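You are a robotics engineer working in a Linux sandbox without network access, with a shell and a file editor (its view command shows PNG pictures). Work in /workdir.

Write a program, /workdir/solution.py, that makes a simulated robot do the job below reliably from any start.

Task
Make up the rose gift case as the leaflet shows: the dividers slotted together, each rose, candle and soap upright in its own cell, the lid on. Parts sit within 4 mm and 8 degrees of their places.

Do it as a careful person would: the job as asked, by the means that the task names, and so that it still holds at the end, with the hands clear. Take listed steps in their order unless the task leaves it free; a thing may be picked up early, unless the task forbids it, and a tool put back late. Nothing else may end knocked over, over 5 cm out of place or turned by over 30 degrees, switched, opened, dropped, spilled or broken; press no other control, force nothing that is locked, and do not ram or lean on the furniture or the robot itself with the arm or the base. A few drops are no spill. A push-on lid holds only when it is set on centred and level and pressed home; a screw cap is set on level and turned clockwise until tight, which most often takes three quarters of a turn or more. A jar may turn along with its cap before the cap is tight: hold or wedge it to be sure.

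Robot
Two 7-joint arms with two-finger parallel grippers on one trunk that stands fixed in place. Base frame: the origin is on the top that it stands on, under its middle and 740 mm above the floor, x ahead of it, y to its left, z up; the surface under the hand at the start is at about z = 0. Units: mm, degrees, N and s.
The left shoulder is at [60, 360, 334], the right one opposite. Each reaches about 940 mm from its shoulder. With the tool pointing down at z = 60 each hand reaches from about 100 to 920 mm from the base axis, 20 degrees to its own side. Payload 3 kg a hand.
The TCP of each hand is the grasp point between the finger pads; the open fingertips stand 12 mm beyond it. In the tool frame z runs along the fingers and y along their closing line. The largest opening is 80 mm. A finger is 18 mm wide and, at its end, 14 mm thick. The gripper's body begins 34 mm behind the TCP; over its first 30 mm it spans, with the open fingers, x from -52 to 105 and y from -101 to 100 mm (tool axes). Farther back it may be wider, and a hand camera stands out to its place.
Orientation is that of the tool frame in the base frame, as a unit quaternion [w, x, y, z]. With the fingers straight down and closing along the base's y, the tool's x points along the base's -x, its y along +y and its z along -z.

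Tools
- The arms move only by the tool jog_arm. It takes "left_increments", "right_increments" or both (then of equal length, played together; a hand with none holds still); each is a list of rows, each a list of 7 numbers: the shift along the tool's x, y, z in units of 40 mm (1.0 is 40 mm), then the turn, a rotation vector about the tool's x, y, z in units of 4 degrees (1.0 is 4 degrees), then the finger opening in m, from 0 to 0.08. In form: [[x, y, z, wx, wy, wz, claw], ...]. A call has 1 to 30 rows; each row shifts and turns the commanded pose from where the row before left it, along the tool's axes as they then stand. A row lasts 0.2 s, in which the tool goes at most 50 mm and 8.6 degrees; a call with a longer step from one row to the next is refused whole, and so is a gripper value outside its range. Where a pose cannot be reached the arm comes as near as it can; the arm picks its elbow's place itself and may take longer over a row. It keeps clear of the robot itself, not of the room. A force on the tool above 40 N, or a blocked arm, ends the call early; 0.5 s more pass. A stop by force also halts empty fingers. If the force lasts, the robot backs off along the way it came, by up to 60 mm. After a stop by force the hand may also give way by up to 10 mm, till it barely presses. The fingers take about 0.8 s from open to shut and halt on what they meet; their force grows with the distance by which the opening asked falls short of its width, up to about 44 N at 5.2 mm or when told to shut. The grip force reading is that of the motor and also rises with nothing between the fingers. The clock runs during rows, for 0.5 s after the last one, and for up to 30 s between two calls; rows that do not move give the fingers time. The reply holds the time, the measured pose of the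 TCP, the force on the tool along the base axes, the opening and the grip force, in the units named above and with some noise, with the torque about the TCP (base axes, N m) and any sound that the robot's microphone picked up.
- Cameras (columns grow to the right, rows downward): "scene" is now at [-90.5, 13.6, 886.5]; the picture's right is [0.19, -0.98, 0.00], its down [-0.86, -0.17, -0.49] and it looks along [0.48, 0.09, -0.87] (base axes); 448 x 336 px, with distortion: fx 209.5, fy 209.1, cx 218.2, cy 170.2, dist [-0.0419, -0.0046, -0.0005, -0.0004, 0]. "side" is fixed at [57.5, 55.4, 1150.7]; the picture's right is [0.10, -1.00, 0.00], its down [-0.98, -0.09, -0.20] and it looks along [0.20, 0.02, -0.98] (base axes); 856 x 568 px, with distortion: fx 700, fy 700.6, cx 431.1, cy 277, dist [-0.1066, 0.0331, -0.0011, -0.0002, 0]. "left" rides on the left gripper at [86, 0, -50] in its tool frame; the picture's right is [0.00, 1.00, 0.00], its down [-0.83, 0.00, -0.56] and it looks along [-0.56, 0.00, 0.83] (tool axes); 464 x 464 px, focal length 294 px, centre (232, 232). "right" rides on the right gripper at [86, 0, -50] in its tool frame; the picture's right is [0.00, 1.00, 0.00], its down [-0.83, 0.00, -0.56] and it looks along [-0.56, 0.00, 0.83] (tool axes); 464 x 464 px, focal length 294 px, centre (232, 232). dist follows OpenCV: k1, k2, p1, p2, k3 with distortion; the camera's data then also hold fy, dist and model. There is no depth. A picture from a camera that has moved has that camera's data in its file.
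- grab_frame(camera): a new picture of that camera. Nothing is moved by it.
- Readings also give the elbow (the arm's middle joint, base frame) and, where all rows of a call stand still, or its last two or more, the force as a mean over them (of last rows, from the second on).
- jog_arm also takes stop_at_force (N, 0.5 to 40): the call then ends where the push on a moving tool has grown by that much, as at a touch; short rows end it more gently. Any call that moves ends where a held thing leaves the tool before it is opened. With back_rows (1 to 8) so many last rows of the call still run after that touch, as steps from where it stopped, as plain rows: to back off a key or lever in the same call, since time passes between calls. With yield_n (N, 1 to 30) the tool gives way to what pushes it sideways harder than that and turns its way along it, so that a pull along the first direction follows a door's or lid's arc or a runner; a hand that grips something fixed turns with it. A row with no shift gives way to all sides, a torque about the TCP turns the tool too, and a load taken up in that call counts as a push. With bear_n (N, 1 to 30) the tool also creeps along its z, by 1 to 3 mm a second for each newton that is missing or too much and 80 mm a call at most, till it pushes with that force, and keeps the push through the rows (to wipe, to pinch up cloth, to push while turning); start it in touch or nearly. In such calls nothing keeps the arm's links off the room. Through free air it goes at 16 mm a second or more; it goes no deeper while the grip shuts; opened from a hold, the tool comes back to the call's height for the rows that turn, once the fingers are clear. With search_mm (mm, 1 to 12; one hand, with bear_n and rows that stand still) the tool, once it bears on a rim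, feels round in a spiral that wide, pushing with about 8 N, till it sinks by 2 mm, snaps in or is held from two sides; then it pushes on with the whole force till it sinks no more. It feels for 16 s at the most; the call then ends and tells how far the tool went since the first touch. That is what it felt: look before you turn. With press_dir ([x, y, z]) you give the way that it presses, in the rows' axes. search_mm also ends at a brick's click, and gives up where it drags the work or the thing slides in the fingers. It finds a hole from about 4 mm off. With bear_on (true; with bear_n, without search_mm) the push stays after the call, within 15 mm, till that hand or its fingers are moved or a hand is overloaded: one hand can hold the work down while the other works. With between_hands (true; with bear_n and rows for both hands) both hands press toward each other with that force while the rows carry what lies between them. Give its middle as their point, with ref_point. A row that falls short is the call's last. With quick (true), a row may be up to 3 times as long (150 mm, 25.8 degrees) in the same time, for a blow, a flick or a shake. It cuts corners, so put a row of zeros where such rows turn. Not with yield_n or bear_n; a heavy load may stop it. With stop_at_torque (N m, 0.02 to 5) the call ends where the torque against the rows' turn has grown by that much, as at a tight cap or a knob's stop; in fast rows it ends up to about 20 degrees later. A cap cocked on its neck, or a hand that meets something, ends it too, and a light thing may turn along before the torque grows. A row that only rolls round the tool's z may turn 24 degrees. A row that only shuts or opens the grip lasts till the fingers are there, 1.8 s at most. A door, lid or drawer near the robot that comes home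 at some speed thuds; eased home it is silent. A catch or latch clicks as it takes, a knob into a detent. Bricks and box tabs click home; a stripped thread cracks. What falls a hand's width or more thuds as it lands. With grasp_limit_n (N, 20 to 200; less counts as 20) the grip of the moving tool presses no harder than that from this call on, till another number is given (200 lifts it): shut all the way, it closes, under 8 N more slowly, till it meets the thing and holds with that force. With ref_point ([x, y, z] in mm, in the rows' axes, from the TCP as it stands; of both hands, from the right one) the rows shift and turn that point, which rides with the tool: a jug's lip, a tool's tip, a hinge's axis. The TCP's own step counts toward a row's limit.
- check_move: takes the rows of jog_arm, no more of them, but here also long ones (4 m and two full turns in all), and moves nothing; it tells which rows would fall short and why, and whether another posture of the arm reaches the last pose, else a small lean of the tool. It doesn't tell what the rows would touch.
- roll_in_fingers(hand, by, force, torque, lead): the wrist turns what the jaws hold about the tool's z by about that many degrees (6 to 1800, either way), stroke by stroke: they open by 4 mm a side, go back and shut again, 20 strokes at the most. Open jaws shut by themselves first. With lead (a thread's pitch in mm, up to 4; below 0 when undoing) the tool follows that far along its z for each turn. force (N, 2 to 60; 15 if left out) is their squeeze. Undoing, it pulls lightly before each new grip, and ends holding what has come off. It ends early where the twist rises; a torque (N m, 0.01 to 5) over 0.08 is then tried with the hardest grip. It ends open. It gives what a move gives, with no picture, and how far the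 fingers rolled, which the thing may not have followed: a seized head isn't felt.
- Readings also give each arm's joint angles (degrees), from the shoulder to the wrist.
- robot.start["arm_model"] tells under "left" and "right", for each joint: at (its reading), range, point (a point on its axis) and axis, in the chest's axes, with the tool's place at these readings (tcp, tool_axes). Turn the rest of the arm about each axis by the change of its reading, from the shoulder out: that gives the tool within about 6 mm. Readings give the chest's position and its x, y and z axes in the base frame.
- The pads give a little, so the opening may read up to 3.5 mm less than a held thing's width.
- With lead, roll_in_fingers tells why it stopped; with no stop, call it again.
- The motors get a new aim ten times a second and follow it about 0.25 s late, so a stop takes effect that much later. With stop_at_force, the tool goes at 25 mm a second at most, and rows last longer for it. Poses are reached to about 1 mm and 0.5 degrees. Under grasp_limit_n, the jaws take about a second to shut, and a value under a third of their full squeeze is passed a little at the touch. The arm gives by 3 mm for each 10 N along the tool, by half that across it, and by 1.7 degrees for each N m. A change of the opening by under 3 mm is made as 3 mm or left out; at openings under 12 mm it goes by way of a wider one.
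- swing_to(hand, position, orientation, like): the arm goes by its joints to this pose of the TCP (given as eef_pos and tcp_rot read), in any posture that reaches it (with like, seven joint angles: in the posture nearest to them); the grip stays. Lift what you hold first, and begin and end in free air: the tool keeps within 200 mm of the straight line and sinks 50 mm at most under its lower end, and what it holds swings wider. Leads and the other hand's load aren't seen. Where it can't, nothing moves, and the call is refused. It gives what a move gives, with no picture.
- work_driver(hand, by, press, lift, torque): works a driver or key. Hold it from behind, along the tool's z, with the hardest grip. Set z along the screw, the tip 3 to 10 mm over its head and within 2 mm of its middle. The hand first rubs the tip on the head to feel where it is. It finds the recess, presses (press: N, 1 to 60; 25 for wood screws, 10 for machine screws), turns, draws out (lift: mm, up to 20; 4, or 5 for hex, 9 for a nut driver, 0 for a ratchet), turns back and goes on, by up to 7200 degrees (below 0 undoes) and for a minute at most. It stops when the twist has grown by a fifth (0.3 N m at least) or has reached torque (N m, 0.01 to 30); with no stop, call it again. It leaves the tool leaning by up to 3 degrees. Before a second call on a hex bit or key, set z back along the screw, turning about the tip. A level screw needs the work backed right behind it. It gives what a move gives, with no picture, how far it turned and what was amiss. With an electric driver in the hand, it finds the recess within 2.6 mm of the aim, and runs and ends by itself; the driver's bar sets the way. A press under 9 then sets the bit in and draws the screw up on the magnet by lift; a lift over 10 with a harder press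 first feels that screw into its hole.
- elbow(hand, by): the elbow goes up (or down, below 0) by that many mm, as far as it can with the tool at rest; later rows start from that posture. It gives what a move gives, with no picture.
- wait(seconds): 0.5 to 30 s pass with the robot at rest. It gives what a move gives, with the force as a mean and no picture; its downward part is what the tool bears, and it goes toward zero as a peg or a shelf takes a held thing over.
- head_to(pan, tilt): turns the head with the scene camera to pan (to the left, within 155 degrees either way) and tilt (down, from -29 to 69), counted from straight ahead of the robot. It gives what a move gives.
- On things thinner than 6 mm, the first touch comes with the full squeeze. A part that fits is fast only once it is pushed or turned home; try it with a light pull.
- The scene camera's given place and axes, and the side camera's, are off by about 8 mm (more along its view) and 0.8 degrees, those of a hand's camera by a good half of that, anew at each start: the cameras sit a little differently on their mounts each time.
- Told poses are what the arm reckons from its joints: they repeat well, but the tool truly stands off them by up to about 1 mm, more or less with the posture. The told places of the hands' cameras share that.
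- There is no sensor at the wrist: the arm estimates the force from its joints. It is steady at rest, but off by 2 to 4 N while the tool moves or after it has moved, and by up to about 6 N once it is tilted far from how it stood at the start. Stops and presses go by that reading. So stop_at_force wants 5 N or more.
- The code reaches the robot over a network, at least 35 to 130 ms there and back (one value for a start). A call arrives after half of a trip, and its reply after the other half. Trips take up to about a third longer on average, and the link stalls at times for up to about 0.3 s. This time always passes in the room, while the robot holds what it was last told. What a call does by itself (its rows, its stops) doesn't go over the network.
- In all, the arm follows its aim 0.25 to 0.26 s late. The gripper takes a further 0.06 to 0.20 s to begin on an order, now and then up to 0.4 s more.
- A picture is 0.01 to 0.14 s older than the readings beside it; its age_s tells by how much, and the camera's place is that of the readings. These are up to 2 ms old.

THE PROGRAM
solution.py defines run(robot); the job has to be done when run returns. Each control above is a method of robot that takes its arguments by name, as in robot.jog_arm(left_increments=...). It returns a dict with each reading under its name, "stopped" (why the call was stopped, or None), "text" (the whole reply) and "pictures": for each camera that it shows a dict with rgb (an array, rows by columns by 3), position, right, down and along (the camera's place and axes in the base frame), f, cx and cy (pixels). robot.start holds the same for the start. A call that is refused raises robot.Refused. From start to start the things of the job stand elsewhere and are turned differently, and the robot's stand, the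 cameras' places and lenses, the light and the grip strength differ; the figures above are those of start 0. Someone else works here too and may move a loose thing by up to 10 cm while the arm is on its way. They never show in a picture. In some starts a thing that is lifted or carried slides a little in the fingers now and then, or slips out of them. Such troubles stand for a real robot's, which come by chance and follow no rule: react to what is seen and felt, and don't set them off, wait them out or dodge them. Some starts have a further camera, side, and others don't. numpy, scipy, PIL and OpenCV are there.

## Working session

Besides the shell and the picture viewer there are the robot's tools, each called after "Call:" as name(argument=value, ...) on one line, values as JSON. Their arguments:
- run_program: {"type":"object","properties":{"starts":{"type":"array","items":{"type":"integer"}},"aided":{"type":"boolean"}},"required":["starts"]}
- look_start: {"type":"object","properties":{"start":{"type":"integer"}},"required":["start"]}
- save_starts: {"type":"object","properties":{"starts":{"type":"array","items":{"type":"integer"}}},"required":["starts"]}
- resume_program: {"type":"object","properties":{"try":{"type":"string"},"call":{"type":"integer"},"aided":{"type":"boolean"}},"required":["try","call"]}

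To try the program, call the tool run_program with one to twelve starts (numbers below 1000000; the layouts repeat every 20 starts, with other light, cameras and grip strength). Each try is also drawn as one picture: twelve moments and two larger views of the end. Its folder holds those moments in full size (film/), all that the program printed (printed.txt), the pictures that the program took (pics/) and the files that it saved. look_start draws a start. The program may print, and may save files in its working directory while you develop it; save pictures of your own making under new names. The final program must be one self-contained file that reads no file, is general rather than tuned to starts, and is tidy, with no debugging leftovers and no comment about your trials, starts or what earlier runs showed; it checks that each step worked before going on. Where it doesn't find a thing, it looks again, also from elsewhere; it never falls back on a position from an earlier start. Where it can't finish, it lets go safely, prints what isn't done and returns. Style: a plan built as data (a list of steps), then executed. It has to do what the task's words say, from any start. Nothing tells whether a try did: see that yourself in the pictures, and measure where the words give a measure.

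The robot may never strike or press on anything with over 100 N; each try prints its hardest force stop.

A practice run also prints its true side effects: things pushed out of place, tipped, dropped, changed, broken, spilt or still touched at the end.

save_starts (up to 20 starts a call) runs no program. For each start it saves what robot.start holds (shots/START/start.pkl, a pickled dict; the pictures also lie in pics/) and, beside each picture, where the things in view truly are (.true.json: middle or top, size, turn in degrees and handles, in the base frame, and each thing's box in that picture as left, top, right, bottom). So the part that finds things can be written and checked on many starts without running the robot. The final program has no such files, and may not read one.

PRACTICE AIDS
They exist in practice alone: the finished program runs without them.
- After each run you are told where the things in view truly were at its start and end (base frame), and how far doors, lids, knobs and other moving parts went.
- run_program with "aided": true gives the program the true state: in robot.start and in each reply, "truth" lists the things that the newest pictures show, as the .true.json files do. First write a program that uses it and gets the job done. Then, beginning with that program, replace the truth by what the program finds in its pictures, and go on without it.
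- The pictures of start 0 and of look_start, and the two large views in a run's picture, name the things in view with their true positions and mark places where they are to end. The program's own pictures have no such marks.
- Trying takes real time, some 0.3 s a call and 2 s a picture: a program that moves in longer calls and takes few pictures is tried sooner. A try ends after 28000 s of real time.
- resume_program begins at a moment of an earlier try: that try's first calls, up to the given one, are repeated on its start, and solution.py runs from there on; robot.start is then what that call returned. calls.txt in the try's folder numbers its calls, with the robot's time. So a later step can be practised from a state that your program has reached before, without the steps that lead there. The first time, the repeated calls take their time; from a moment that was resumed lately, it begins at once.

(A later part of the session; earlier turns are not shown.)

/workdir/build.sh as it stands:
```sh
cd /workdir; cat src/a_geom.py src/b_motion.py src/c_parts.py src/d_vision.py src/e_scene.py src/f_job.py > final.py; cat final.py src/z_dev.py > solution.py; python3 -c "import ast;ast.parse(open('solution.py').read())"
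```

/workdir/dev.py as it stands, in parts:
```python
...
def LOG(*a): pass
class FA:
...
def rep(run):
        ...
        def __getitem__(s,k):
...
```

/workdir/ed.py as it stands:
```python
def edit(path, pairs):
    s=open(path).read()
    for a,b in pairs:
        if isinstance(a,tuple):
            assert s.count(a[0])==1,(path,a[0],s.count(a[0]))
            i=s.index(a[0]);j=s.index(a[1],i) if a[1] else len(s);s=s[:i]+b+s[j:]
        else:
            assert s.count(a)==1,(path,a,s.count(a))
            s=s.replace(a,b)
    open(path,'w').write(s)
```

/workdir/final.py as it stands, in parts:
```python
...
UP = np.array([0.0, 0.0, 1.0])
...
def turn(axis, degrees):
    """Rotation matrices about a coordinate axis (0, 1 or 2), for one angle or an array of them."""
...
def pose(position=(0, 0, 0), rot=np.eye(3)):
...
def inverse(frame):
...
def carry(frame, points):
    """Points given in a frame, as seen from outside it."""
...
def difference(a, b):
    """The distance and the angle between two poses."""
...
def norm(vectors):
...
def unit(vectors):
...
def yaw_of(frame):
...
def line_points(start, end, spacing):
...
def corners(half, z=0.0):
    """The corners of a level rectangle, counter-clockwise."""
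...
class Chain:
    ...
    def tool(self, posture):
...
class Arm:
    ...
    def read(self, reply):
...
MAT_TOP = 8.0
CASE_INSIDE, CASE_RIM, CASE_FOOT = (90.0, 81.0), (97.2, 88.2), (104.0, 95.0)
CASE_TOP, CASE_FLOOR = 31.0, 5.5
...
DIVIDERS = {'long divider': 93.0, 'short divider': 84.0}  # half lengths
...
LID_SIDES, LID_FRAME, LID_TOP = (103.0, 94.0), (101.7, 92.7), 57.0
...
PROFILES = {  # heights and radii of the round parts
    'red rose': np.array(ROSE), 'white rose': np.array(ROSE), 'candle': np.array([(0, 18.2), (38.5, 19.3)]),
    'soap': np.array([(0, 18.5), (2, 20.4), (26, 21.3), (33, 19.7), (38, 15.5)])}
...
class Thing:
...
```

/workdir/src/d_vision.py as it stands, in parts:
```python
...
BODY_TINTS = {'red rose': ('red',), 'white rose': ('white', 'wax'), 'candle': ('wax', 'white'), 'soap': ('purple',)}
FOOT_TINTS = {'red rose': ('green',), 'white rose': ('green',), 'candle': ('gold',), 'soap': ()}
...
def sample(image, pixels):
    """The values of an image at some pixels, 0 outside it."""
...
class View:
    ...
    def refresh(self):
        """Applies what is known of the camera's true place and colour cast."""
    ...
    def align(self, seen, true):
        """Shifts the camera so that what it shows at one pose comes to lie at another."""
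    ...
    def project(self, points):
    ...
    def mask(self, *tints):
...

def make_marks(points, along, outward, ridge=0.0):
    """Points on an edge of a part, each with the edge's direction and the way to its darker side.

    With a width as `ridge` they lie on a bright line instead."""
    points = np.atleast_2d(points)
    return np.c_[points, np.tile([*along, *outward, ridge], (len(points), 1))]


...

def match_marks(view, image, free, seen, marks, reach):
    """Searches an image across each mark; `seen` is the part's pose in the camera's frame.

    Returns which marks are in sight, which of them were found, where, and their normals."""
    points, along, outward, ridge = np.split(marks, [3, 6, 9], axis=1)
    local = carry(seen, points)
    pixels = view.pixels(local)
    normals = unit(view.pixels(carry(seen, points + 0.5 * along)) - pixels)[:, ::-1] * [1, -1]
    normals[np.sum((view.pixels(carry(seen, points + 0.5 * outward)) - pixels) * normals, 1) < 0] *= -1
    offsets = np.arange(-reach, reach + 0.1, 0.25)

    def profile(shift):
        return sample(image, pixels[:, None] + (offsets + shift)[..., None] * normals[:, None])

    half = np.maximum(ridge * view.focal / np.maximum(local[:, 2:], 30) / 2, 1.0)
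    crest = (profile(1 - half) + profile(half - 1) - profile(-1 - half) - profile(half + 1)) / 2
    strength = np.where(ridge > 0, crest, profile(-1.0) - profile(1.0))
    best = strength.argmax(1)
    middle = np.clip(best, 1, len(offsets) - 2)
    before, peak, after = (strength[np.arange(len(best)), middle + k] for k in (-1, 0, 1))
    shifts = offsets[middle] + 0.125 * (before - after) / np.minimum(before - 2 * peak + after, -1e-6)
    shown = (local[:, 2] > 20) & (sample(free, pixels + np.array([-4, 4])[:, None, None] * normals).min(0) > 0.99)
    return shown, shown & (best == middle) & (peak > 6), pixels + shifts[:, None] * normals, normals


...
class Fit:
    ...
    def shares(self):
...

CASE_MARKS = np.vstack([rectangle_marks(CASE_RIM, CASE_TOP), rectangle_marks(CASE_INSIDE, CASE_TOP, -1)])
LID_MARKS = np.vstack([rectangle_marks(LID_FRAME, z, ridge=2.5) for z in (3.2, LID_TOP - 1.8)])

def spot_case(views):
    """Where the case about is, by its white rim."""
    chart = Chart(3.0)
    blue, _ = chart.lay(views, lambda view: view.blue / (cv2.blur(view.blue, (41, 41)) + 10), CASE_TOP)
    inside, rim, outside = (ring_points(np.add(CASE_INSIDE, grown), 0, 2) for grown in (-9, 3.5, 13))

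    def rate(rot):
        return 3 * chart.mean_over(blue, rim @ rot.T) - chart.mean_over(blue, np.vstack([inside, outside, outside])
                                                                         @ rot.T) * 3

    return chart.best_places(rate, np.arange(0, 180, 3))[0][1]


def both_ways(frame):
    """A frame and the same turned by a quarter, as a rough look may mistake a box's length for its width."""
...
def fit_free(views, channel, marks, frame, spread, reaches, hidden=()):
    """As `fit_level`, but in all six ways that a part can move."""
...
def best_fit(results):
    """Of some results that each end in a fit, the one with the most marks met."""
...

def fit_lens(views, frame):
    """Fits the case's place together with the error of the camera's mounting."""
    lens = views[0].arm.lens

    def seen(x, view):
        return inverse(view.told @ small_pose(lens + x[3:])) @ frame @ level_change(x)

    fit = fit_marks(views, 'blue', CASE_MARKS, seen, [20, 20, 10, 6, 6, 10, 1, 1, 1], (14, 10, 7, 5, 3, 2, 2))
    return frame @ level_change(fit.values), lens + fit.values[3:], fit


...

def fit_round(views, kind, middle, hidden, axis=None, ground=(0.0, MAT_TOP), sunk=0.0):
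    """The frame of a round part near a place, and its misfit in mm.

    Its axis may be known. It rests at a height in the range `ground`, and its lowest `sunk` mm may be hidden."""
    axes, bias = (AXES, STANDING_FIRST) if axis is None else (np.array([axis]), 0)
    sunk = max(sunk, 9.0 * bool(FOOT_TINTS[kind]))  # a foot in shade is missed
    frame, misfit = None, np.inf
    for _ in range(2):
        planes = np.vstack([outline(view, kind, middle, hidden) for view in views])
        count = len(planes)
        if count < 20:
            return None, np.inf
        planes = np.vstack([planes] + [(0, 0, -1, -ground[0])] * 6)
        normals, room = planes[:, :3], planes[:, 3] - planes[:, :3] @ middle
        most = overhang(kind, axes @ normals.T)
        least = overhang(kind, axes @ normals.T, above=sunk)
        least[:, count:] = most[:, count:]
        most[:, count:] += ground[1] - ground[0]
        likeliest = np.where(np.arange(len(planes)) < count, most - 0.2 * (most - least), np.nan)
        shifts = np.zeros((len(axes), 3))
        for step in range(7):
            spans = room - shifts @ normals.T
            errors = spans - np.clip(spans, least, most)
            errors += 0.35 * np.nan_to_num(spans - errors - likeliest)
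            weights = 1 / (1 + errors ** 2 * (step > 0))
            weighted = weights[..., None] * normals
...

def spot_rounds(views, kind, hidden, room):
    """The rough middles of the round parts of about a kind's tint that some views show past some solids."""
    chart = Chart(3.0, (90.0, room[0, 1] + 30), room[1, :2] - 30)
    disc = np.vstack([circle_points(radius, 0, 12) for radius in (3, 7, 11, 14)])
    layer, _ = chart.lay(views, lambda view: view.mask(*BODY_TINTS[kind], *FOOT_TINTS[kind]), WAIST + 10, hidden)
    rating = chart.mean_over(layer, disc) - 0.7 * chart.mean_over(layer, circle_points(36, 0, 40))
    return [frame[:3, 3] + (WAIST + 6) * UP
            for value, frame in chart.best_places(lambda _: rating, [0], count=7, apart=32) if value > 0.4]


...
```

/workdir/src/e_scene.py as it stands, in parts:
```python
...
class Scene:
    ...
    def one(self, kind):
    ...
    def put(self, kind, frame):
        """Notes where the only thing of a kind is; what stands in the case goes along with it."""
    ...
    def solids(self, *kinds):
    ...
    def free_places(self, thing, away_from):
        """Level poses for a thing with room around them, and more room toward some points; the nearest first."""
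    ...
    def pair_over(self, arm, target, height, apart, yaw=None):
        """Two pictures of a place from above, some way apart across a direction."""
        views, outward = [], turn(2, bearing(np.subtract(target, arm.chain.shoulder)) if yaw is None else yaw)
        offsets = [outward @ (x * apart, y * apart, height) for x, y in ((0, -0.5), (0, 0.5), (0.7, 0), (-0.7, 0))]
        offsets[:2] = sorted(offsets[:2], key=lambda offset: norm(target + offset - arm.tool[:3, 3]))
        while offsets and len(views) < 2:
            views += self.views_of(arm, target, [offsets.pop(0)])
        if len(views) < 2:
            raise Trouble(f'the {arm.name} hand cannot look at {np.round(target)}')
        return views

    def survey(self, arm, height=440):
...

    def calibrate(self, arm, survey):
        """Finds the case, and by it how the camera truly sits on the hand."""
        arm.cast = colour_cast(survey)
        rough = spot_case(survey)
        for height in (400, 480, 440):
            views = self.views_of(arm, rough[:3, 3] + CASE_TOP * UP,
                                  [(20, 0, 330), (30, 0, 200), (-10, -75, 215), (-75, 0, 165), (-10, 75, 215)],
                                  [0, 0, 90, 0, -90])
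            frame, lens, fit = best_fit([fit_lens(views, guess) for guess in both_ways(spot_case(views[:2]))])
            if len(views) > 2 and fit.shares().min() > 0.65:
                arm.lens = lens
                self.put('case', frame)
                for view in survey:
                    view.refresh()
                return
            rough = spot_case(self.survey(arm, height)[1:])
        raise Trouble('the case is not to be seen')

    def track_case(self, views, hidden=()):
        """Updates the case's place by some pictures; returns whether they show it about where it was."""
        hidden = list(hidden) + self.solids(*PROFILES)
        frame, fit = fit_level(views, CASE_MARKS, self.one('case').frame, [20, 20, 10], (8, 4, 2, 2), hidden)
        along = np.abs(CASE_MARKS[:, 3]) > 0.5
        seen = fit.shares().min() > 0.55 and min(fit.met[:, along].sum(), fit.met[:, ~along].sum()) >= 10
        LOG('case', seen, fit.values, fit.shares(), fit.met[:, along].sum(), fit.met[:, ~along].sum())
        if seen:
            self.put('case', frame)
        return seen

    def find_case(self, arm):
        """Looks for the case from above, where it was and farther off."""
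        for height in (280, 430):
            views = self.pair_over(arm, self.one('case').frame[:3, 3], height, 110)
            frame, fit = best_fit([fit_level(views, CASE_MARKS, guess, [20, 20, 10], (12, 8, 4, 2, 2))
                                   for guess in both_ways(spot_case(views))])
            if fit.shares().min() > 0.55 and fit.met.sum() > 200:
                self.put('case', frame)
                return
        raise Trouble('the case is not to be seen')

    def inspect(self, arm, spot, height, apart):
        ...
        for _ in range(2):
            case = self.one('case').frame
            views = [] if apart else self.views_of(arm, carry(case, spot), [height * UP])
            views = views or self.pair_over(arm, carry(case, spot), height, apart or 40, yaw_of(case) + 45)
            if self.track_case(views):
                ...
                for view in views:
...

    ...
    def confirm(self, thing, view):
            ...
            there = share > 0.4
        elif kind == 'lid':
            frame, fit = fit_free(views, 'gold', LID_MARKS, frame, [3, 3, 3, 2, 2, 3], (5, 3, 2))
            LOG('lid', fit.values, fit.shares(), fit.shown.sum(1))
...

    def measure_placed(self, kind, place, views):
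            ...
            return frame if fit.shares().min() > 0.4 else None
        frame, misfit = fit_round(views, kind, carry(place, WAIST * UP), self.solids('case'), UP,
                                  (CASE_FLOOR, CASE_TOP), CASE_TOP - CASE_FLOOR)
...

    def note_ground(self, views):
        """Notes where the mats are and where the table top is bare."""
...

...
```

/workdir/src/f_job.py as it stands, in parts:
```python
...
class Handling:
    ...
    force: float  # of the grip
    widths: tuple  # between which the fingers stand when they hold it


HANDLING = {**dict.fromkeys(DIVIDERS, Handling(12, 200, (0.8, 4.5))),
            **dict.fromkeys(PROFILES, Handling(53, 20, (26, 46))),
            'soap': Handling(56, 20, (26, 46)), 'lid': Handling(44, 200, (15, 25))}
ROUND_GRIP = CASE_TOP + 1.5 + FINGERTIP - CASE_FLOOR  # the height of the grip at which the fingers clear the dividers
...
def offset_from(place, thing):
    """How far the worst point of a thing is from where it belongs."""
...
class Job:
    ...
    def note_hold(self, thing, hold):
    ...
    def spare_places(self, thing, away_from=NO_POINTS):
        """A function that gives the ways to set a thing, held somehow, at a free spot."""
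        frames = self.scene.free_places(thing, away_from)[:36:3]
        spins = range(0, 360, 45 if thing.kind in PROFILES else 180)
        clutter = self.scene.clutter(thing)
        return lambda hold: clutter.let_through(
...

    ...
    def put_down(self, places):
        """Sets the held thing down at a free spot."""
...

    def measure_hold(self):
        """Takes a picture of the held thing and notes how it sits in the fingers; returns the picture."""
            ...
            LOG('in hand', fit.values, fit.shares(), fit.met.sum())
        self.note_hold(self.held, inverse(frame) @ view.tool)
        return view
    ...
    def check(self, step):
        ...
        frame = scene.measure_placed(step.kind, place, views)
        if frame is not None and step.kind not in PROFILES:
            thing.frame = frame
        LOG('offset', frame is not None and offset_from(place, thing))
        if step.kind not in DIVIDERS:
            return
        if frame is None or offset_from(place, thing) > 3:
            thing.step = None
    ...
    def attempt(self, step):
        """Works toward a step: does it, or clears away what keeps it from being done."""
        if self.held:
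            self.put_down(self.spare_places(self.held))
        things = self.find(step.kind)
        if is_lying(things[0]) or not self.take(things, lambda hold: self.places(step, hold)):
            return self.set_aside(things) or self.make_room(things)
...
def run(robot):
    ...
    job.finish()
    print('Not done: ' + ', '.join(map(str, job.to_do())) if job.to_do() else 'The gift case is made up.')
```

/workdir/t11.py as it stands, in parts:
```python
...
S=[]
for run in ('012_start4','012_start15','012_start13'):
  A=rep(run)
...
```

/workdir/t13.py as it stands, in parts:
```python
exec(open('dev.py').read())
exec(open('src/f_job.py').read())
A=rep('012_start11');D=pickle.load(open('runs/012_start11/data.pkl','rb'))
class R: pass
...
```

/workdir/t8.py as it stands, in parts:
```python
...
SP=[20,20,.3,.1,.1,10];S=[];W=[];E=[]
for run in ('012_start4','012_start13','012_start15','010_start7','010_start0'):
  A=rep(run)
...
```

```bash
cd /workdir && cp -r src src_012 && python3 - <<'E'
exec(open('ed.py').read())
edit('src/d_vision.py',[
(('def make_marks','def match_marks'),'''ROUNDED = -1.0


def make_marks(points, along, outward, style=0.0):
    """Points on an edge of a part, each with the edge's direction and the way to its darker side.

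    With a width as `style` they lie on a bright line instead; a ROUNDED edge is sharp only as a skyline."""
    points = np.atleast_2d(points)
    return np.c_[points, np.tile([*along, *outward, style], (len(points), 1))]


def rectangle_marks(half, z, sign=1, style=0.0):
    ends = corners(half, z)
    return np.vstack([make_marks(line_points(a, b, 4)[2:-2], unit(b - a), sign * np.cross(unit(b - a), UP), style)
                      for a, b in zip(np.roll(ends, 1, axis=0), ends)])


'''),
("points, along, outward, ridge = np.split","points, along, outward, style = np.split"),
("half = np.maximum(ridge * view.focal","half = np.maximum(style * view.focal"),
("np.where(ridge > 0, crest","np.where(style > 0, crest"),
("    return shown, shown & (best == middle)","    shown &= (style[:, 0] != ROUNDED) | (np.sum(outward @ seen[:3, :3].T * unit(local), 1) > 0.25)\n    return shown, shown & (best == middle)"),
(("CASE_MARKS = ","def spot_case"),'''CASE_MARKS = np.vstack([rectangle_marks(np.add(CASE_RIM, 0.3), CASE_TOP, style=ROUNDED),
                        rectangle_marks(np.subtract(CASE_INSIDE, 0.3), CASE_TOP, -1)])
LID_MARKS = np.vstack([rectangle_marks(LID_FRAME, z, style=2.5) for z in (3.2, LID_TOP - 1.8)])


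'''),
("def fit_lens(views",'''def refit_case(view, frame, hidden):
    """Where one close picture shows the case, or None if that is not within a few mm of a frame."""
    found, fit = fit_free([view], 'blue', CASE_MARKS, frame, [20, 20, 0.3, 0.1, 0.1, 10], (8, 4, 3, 3), hidden)
    along = np.abs(CASE_MARKS[:, 3]) > 0.5
    share = min(fit.met[0, sides].sum() / (fit.shown[0, sides].sum() + 8) for sides in (along, ~along))
    LOG('case', fit.values, share)
    return found if share > 0.5 and difference(found, frame)[0] < 6 else None


def fit_lens(views'''),
("def spot_rounds(views",'''RINGS = {  # seen from above: the outline's height, radius and raggedness, the weight of rings within, the least rating
    'candle': (38.5, 19.3, 0.6, 0, 0.6), 'soap': (27, 21.2, 1.0, 0, 0.5),
    'red rose': (32, 19.4, 1.2, 0, 0.5), 'white rose': (32, 19.8, 1.2, 0.6, 0.29)}


def fit_in_cell(view, kind, place):
    """The frame of a round part that stands upright near a place, by a picture from about above; or None."""
    z, radius, ragged, within, least = RINGS[kind]
    steps = np.arange(-80, 81) * 0.4
    grid = np.stack(np.meshgrid(steps, steps, z), -1)[:, :, 0]
    pixels, radii = view.project(carry(place, grid)), norm(grid[..., :2])
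    tinted = cv2.GaussianBlur(sample(view.mask(*BODY_TINTS[kind]), pixels), (0, 0), 3)
    image = np.log(sample(view.rgb, pixels) + 8) if 'white' in BODY_TINTS[kind] else tinted[..., None]
    down, across = np.gradient(image, axis=(0, 1))
    slopes = (across + 1j * down) ** 2
    slopes = slopes.sum(2) / (np.abs(slopes).sum(2) + 0.04 ** 2)
    rim, inner = np.exp(-0.5 * ((radii - radius) / ragged) ** 2), ((radii > 3) & (radii < 17)) / (radii + 1)
    rings = ((1 - within) * rim / rim.sum() + within * inner / inner.sum()) * np.exp(
        2j * np.arctan2(grid[..., 1], grid[..., 0]))
    rating = sum(cv2.filter2D(part(slopes), -1, part(rings)) for part in (np.real, np.imag)) * (radii < 12)
    best = np.unravel_index(rating.argmax(), rating.shape)
    filled = tinted[norm(grid - grid[best]) < 15].mean()
    LOG('in cell', kind, grid[best][:2], rating[best], filled)
    return place @ pose(grid[best] * (1, 1, 0)) if rating[best] > least and filled > 0.6 else None


def spot_rounds(views'''),
(("def fit_round(","    axes, bias"),'''def fit_round(views, kind, middle, hidden, axis=None):
    """The frame of a round part near a place on the table or a mat, and its misfit in mm. Its axis may be known."""
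'''),
("    sunk = max(sunk, 9.0 * bool(FOOT_TINTS[kind]))  # a foot in shade is missed","    shaded = 9.0 * bool(FOOT_TINTS[kind])  # so much of its foot may be missed"),
("[(0, 0, -1, -ground[0])] * 6","[(0, 0, -1, 0)] * 6"),
("above=sunk","above=shaded"),
("most[:, count:] += ground[1] - ground[0]","most[:, count:] += MAT_TOP"),
])
edit('src/e_scene.py',[
(("    def track_case","    def find_case"),'''    def track_case(self, views, hidden=()):
        """Updates the case's place by some pictures and aligns them to it; returns whether they show it."""
        frames = [refit_case(view, self.one('case').frame, list(hidden) + self.solids(*PROFILES)) for view in views]
        if any(frame is None for frame in frames):
            return False
        self.put('case', pose(carry(frames[-1], CASE_TOP * UP) * (1, 1, 0), turn(2, yaw_of(frames[-1]))))
        for view, frame in zip(views, frames):
            view.align(frame, self.one('case').frame)
        return True

'''),
("fit.met.sum() > 200:","fit.met.sum() > 130:"),
(("                case = self.one('case').frame\n                for view in views:\n                    view.align","                return views\n            self.find_case"),""),
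(("        frame, misfit = fit_round(views, kind, carry(place","    def note_ground"),"        return fit_in_cell(views[0], kind, place)\n\n"),
])
edit('src/f_job.py',[
("        frames = self.scene.free_places(thing, away_from)[:36:3]\n","        frames = self.scene.free_places(thing, away_from)\n        frames = frames[:24:3] + frames[24::len(frames) // 12 + 1]\n"),
(("        elif kind == 'lid':\n            frame, fit = fit_free([view]","        self.note_hold(self.held, inverse"),""),
("> 16:\n","> 11:\n"),
("        if frame is not None and step.kind not in PROFILES:\n","        if frame is not None:\n"),
("        if step.kind not in DIVIDERS:\n            return\n",""),
("offset_from(place, thing) > 3:","offset_from(place, thing) > HANDLING[step.kind].slack:"),
("    widths: tuple  # between which the fingers stand when they hold it\n","    widths: tuple  # between which the fingers stand when they hold it\n    slack: float  # by how much it may be measured off its place\n"),
("Handling(12, 200, (0.8, 4.5))","Handling(12, 200, (0.8, 4.5), 3.2)"),
("Handling(53, 20, (26, 46))","Handling(53, 20, (26, 46), 2.5)"),
("'soap': Handling(56, 20, (26, 46)), 'lid': Handling(44, 200, (15, 25))","'soap': Handling(56, 20, (26, 46), 2.5), 'lid': Handling(44, 200, (15, 25), 4.5)"),
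("        if self.held:\n            self.put_down(self.spare_places(self.held))\n        things =","        if self.held:\n            self.held.frame = self.arm.tool @ inverse(self.hold)\n            self.put_down(self.spare_places(self.held))\n        things ="),
])
E
cat > t14.py <<'E'
exec(open('dev.py').read())
E=[];S=[]
for run in ('012_start4','012_start13','012_start15','012_start11','010_start7','010_start0'):
  A=rep(run);lens={}
  for h in ('left','right'):
    V=[A[k] for k in range(24) if 'calibrate' in A[k].tag and A[k].arm.name==h]
    old=V[0].arm.lens.copy()
    for v in V: v.arm.lens=np.zeros(6);v.refresh()
    fr,l,fit=best_fit([fit_lens(V,g) for g in both_ways(spot_case(V[:2]))]);lens[h]=l
    print(run,h,old,l,fit.shares())
  for k in range(len(A)):
    d=list.__getitem__(A,k)
    if 'measure_hold' not in d['tag']: continue
    v=A[k];case=[t for t in v.things if t.kind=='case'][0].frame;hid=solids(v,*PROFILES)+([] if v.held[0]=='lid' else Thing(v.held[0],v.tool@inverse(v.held[1])).solids())
    tc=[x for x in v.truth if x['name']=='gift case'];e=[]
    if not tc: continue
    for l in (v.arm.lens,lens[d['hand']]):
        v.arm.lens=l;v.refresh();fr=refit_case(v,case,hid)
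        if fr is None: print('none',run,k);e+=[0,0];continue
        e+=list(((tc[0]['centre']-carry(fr,31*UP))*(1,1,0)@v.tool[:3,:3])[:2])
    E.append(e)
E=np.array(E);print(len(E),E.mean(0),E.std(0),np.abs(E).max(0))
E
python3 t14.py
```

```text
012_start4 left [ 6.54 -2.62  5.99 -0.33  0.04  0.79] [ 6.42 -2.2   6.09 -0.28  0.06  0.86] [0.96 0.89 0.97 0.97 0.97]
012_start4 right [ 1.3   1.2   9.99 -0.05 -0.43 -0.15] [ 0.95  1.05 10.01 -0.09 -0.34 -0.19] [0.96 0.98 0.96 0.96 0.97]
012_start13 left [ 1.82 -3.47  5.05  0.32  0.09  0.3 ] [ 2.52 -3.06  5.25  0.39 -0.    0.15] [0.97 0.97 0.97 0.97 0.99]
012_start13 right [-1.98 -2.52 11.34  0.19 -0.43 -0.29] [-1.67 -2.29 11.62  0.22 -0.46 -0.47] [0.96 0.97 0.96 0.97 0.98]
012_start15 left [ 2.66 -2.73  6.44 -0.51  0.4   0.14] [ 2.96 -2.53  6.53 -0.49  0.33  0.24] [0.97 0.98 0.96 0.96 0.98]
012_start15 right [-0.22  2.38 -6.13  0.   -0.08 -0.41] [-0.55  2.93 -5.96  0.1  -0.02 -0.48] [0.95 0.98 0.96 0.96 0.98]
012_start11 left [-3.61  4.44  8.11 -0.08  0.42  0.32] [-3.3   4.59  8.16 -0.07  0.42  0.13] [0.96 0.98 0.95 0.97 0.96]
012_start11 right [ 5.    1.72 -2.78 -0.1   0.16  0.28] [ 4.71  1.88 -2.59 -0.06  0.19  0.34] [0.97 0.98 0.96 0.96 0.97]
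010_start7 left [-0.17 -2.6  -2.54 -0.29 -0.32  0.41] [ 0.29 -2.2  -2.45 -0.21 -0.4   0.4 ] [0.96 0.98 0.97 0.97 0.98]
010_start7 right [ 0.92 -1.99 -4.19  0.36 -0.27  1.01] [ 0.98 -2.26 -4.29  0.31 -0.3   1.  ] [0.95 0.98 0.97 0.96 0.97]
010_start0 left [-0.56  3.74  2.54 -0.02  0.61  0.4 ] [-0.56  3.82  2.64 -0.02  0.57  0.67] [0.96 0.98 0.93 0.96 0.98]
010_start0 right [ 0.33 -3.   -2.19 -0.44 -0.03 -0.25] [ 0.03 -2.56 -2.11 -0.37  0.02 -0.23] [0.96 0.98 0.95 0.96 0.97]
47 [-0.53  0.4  -0.29  0.31] [0.62 0.75 0.61 0.81] [1.84 1.94 1.6  2.  ]
```

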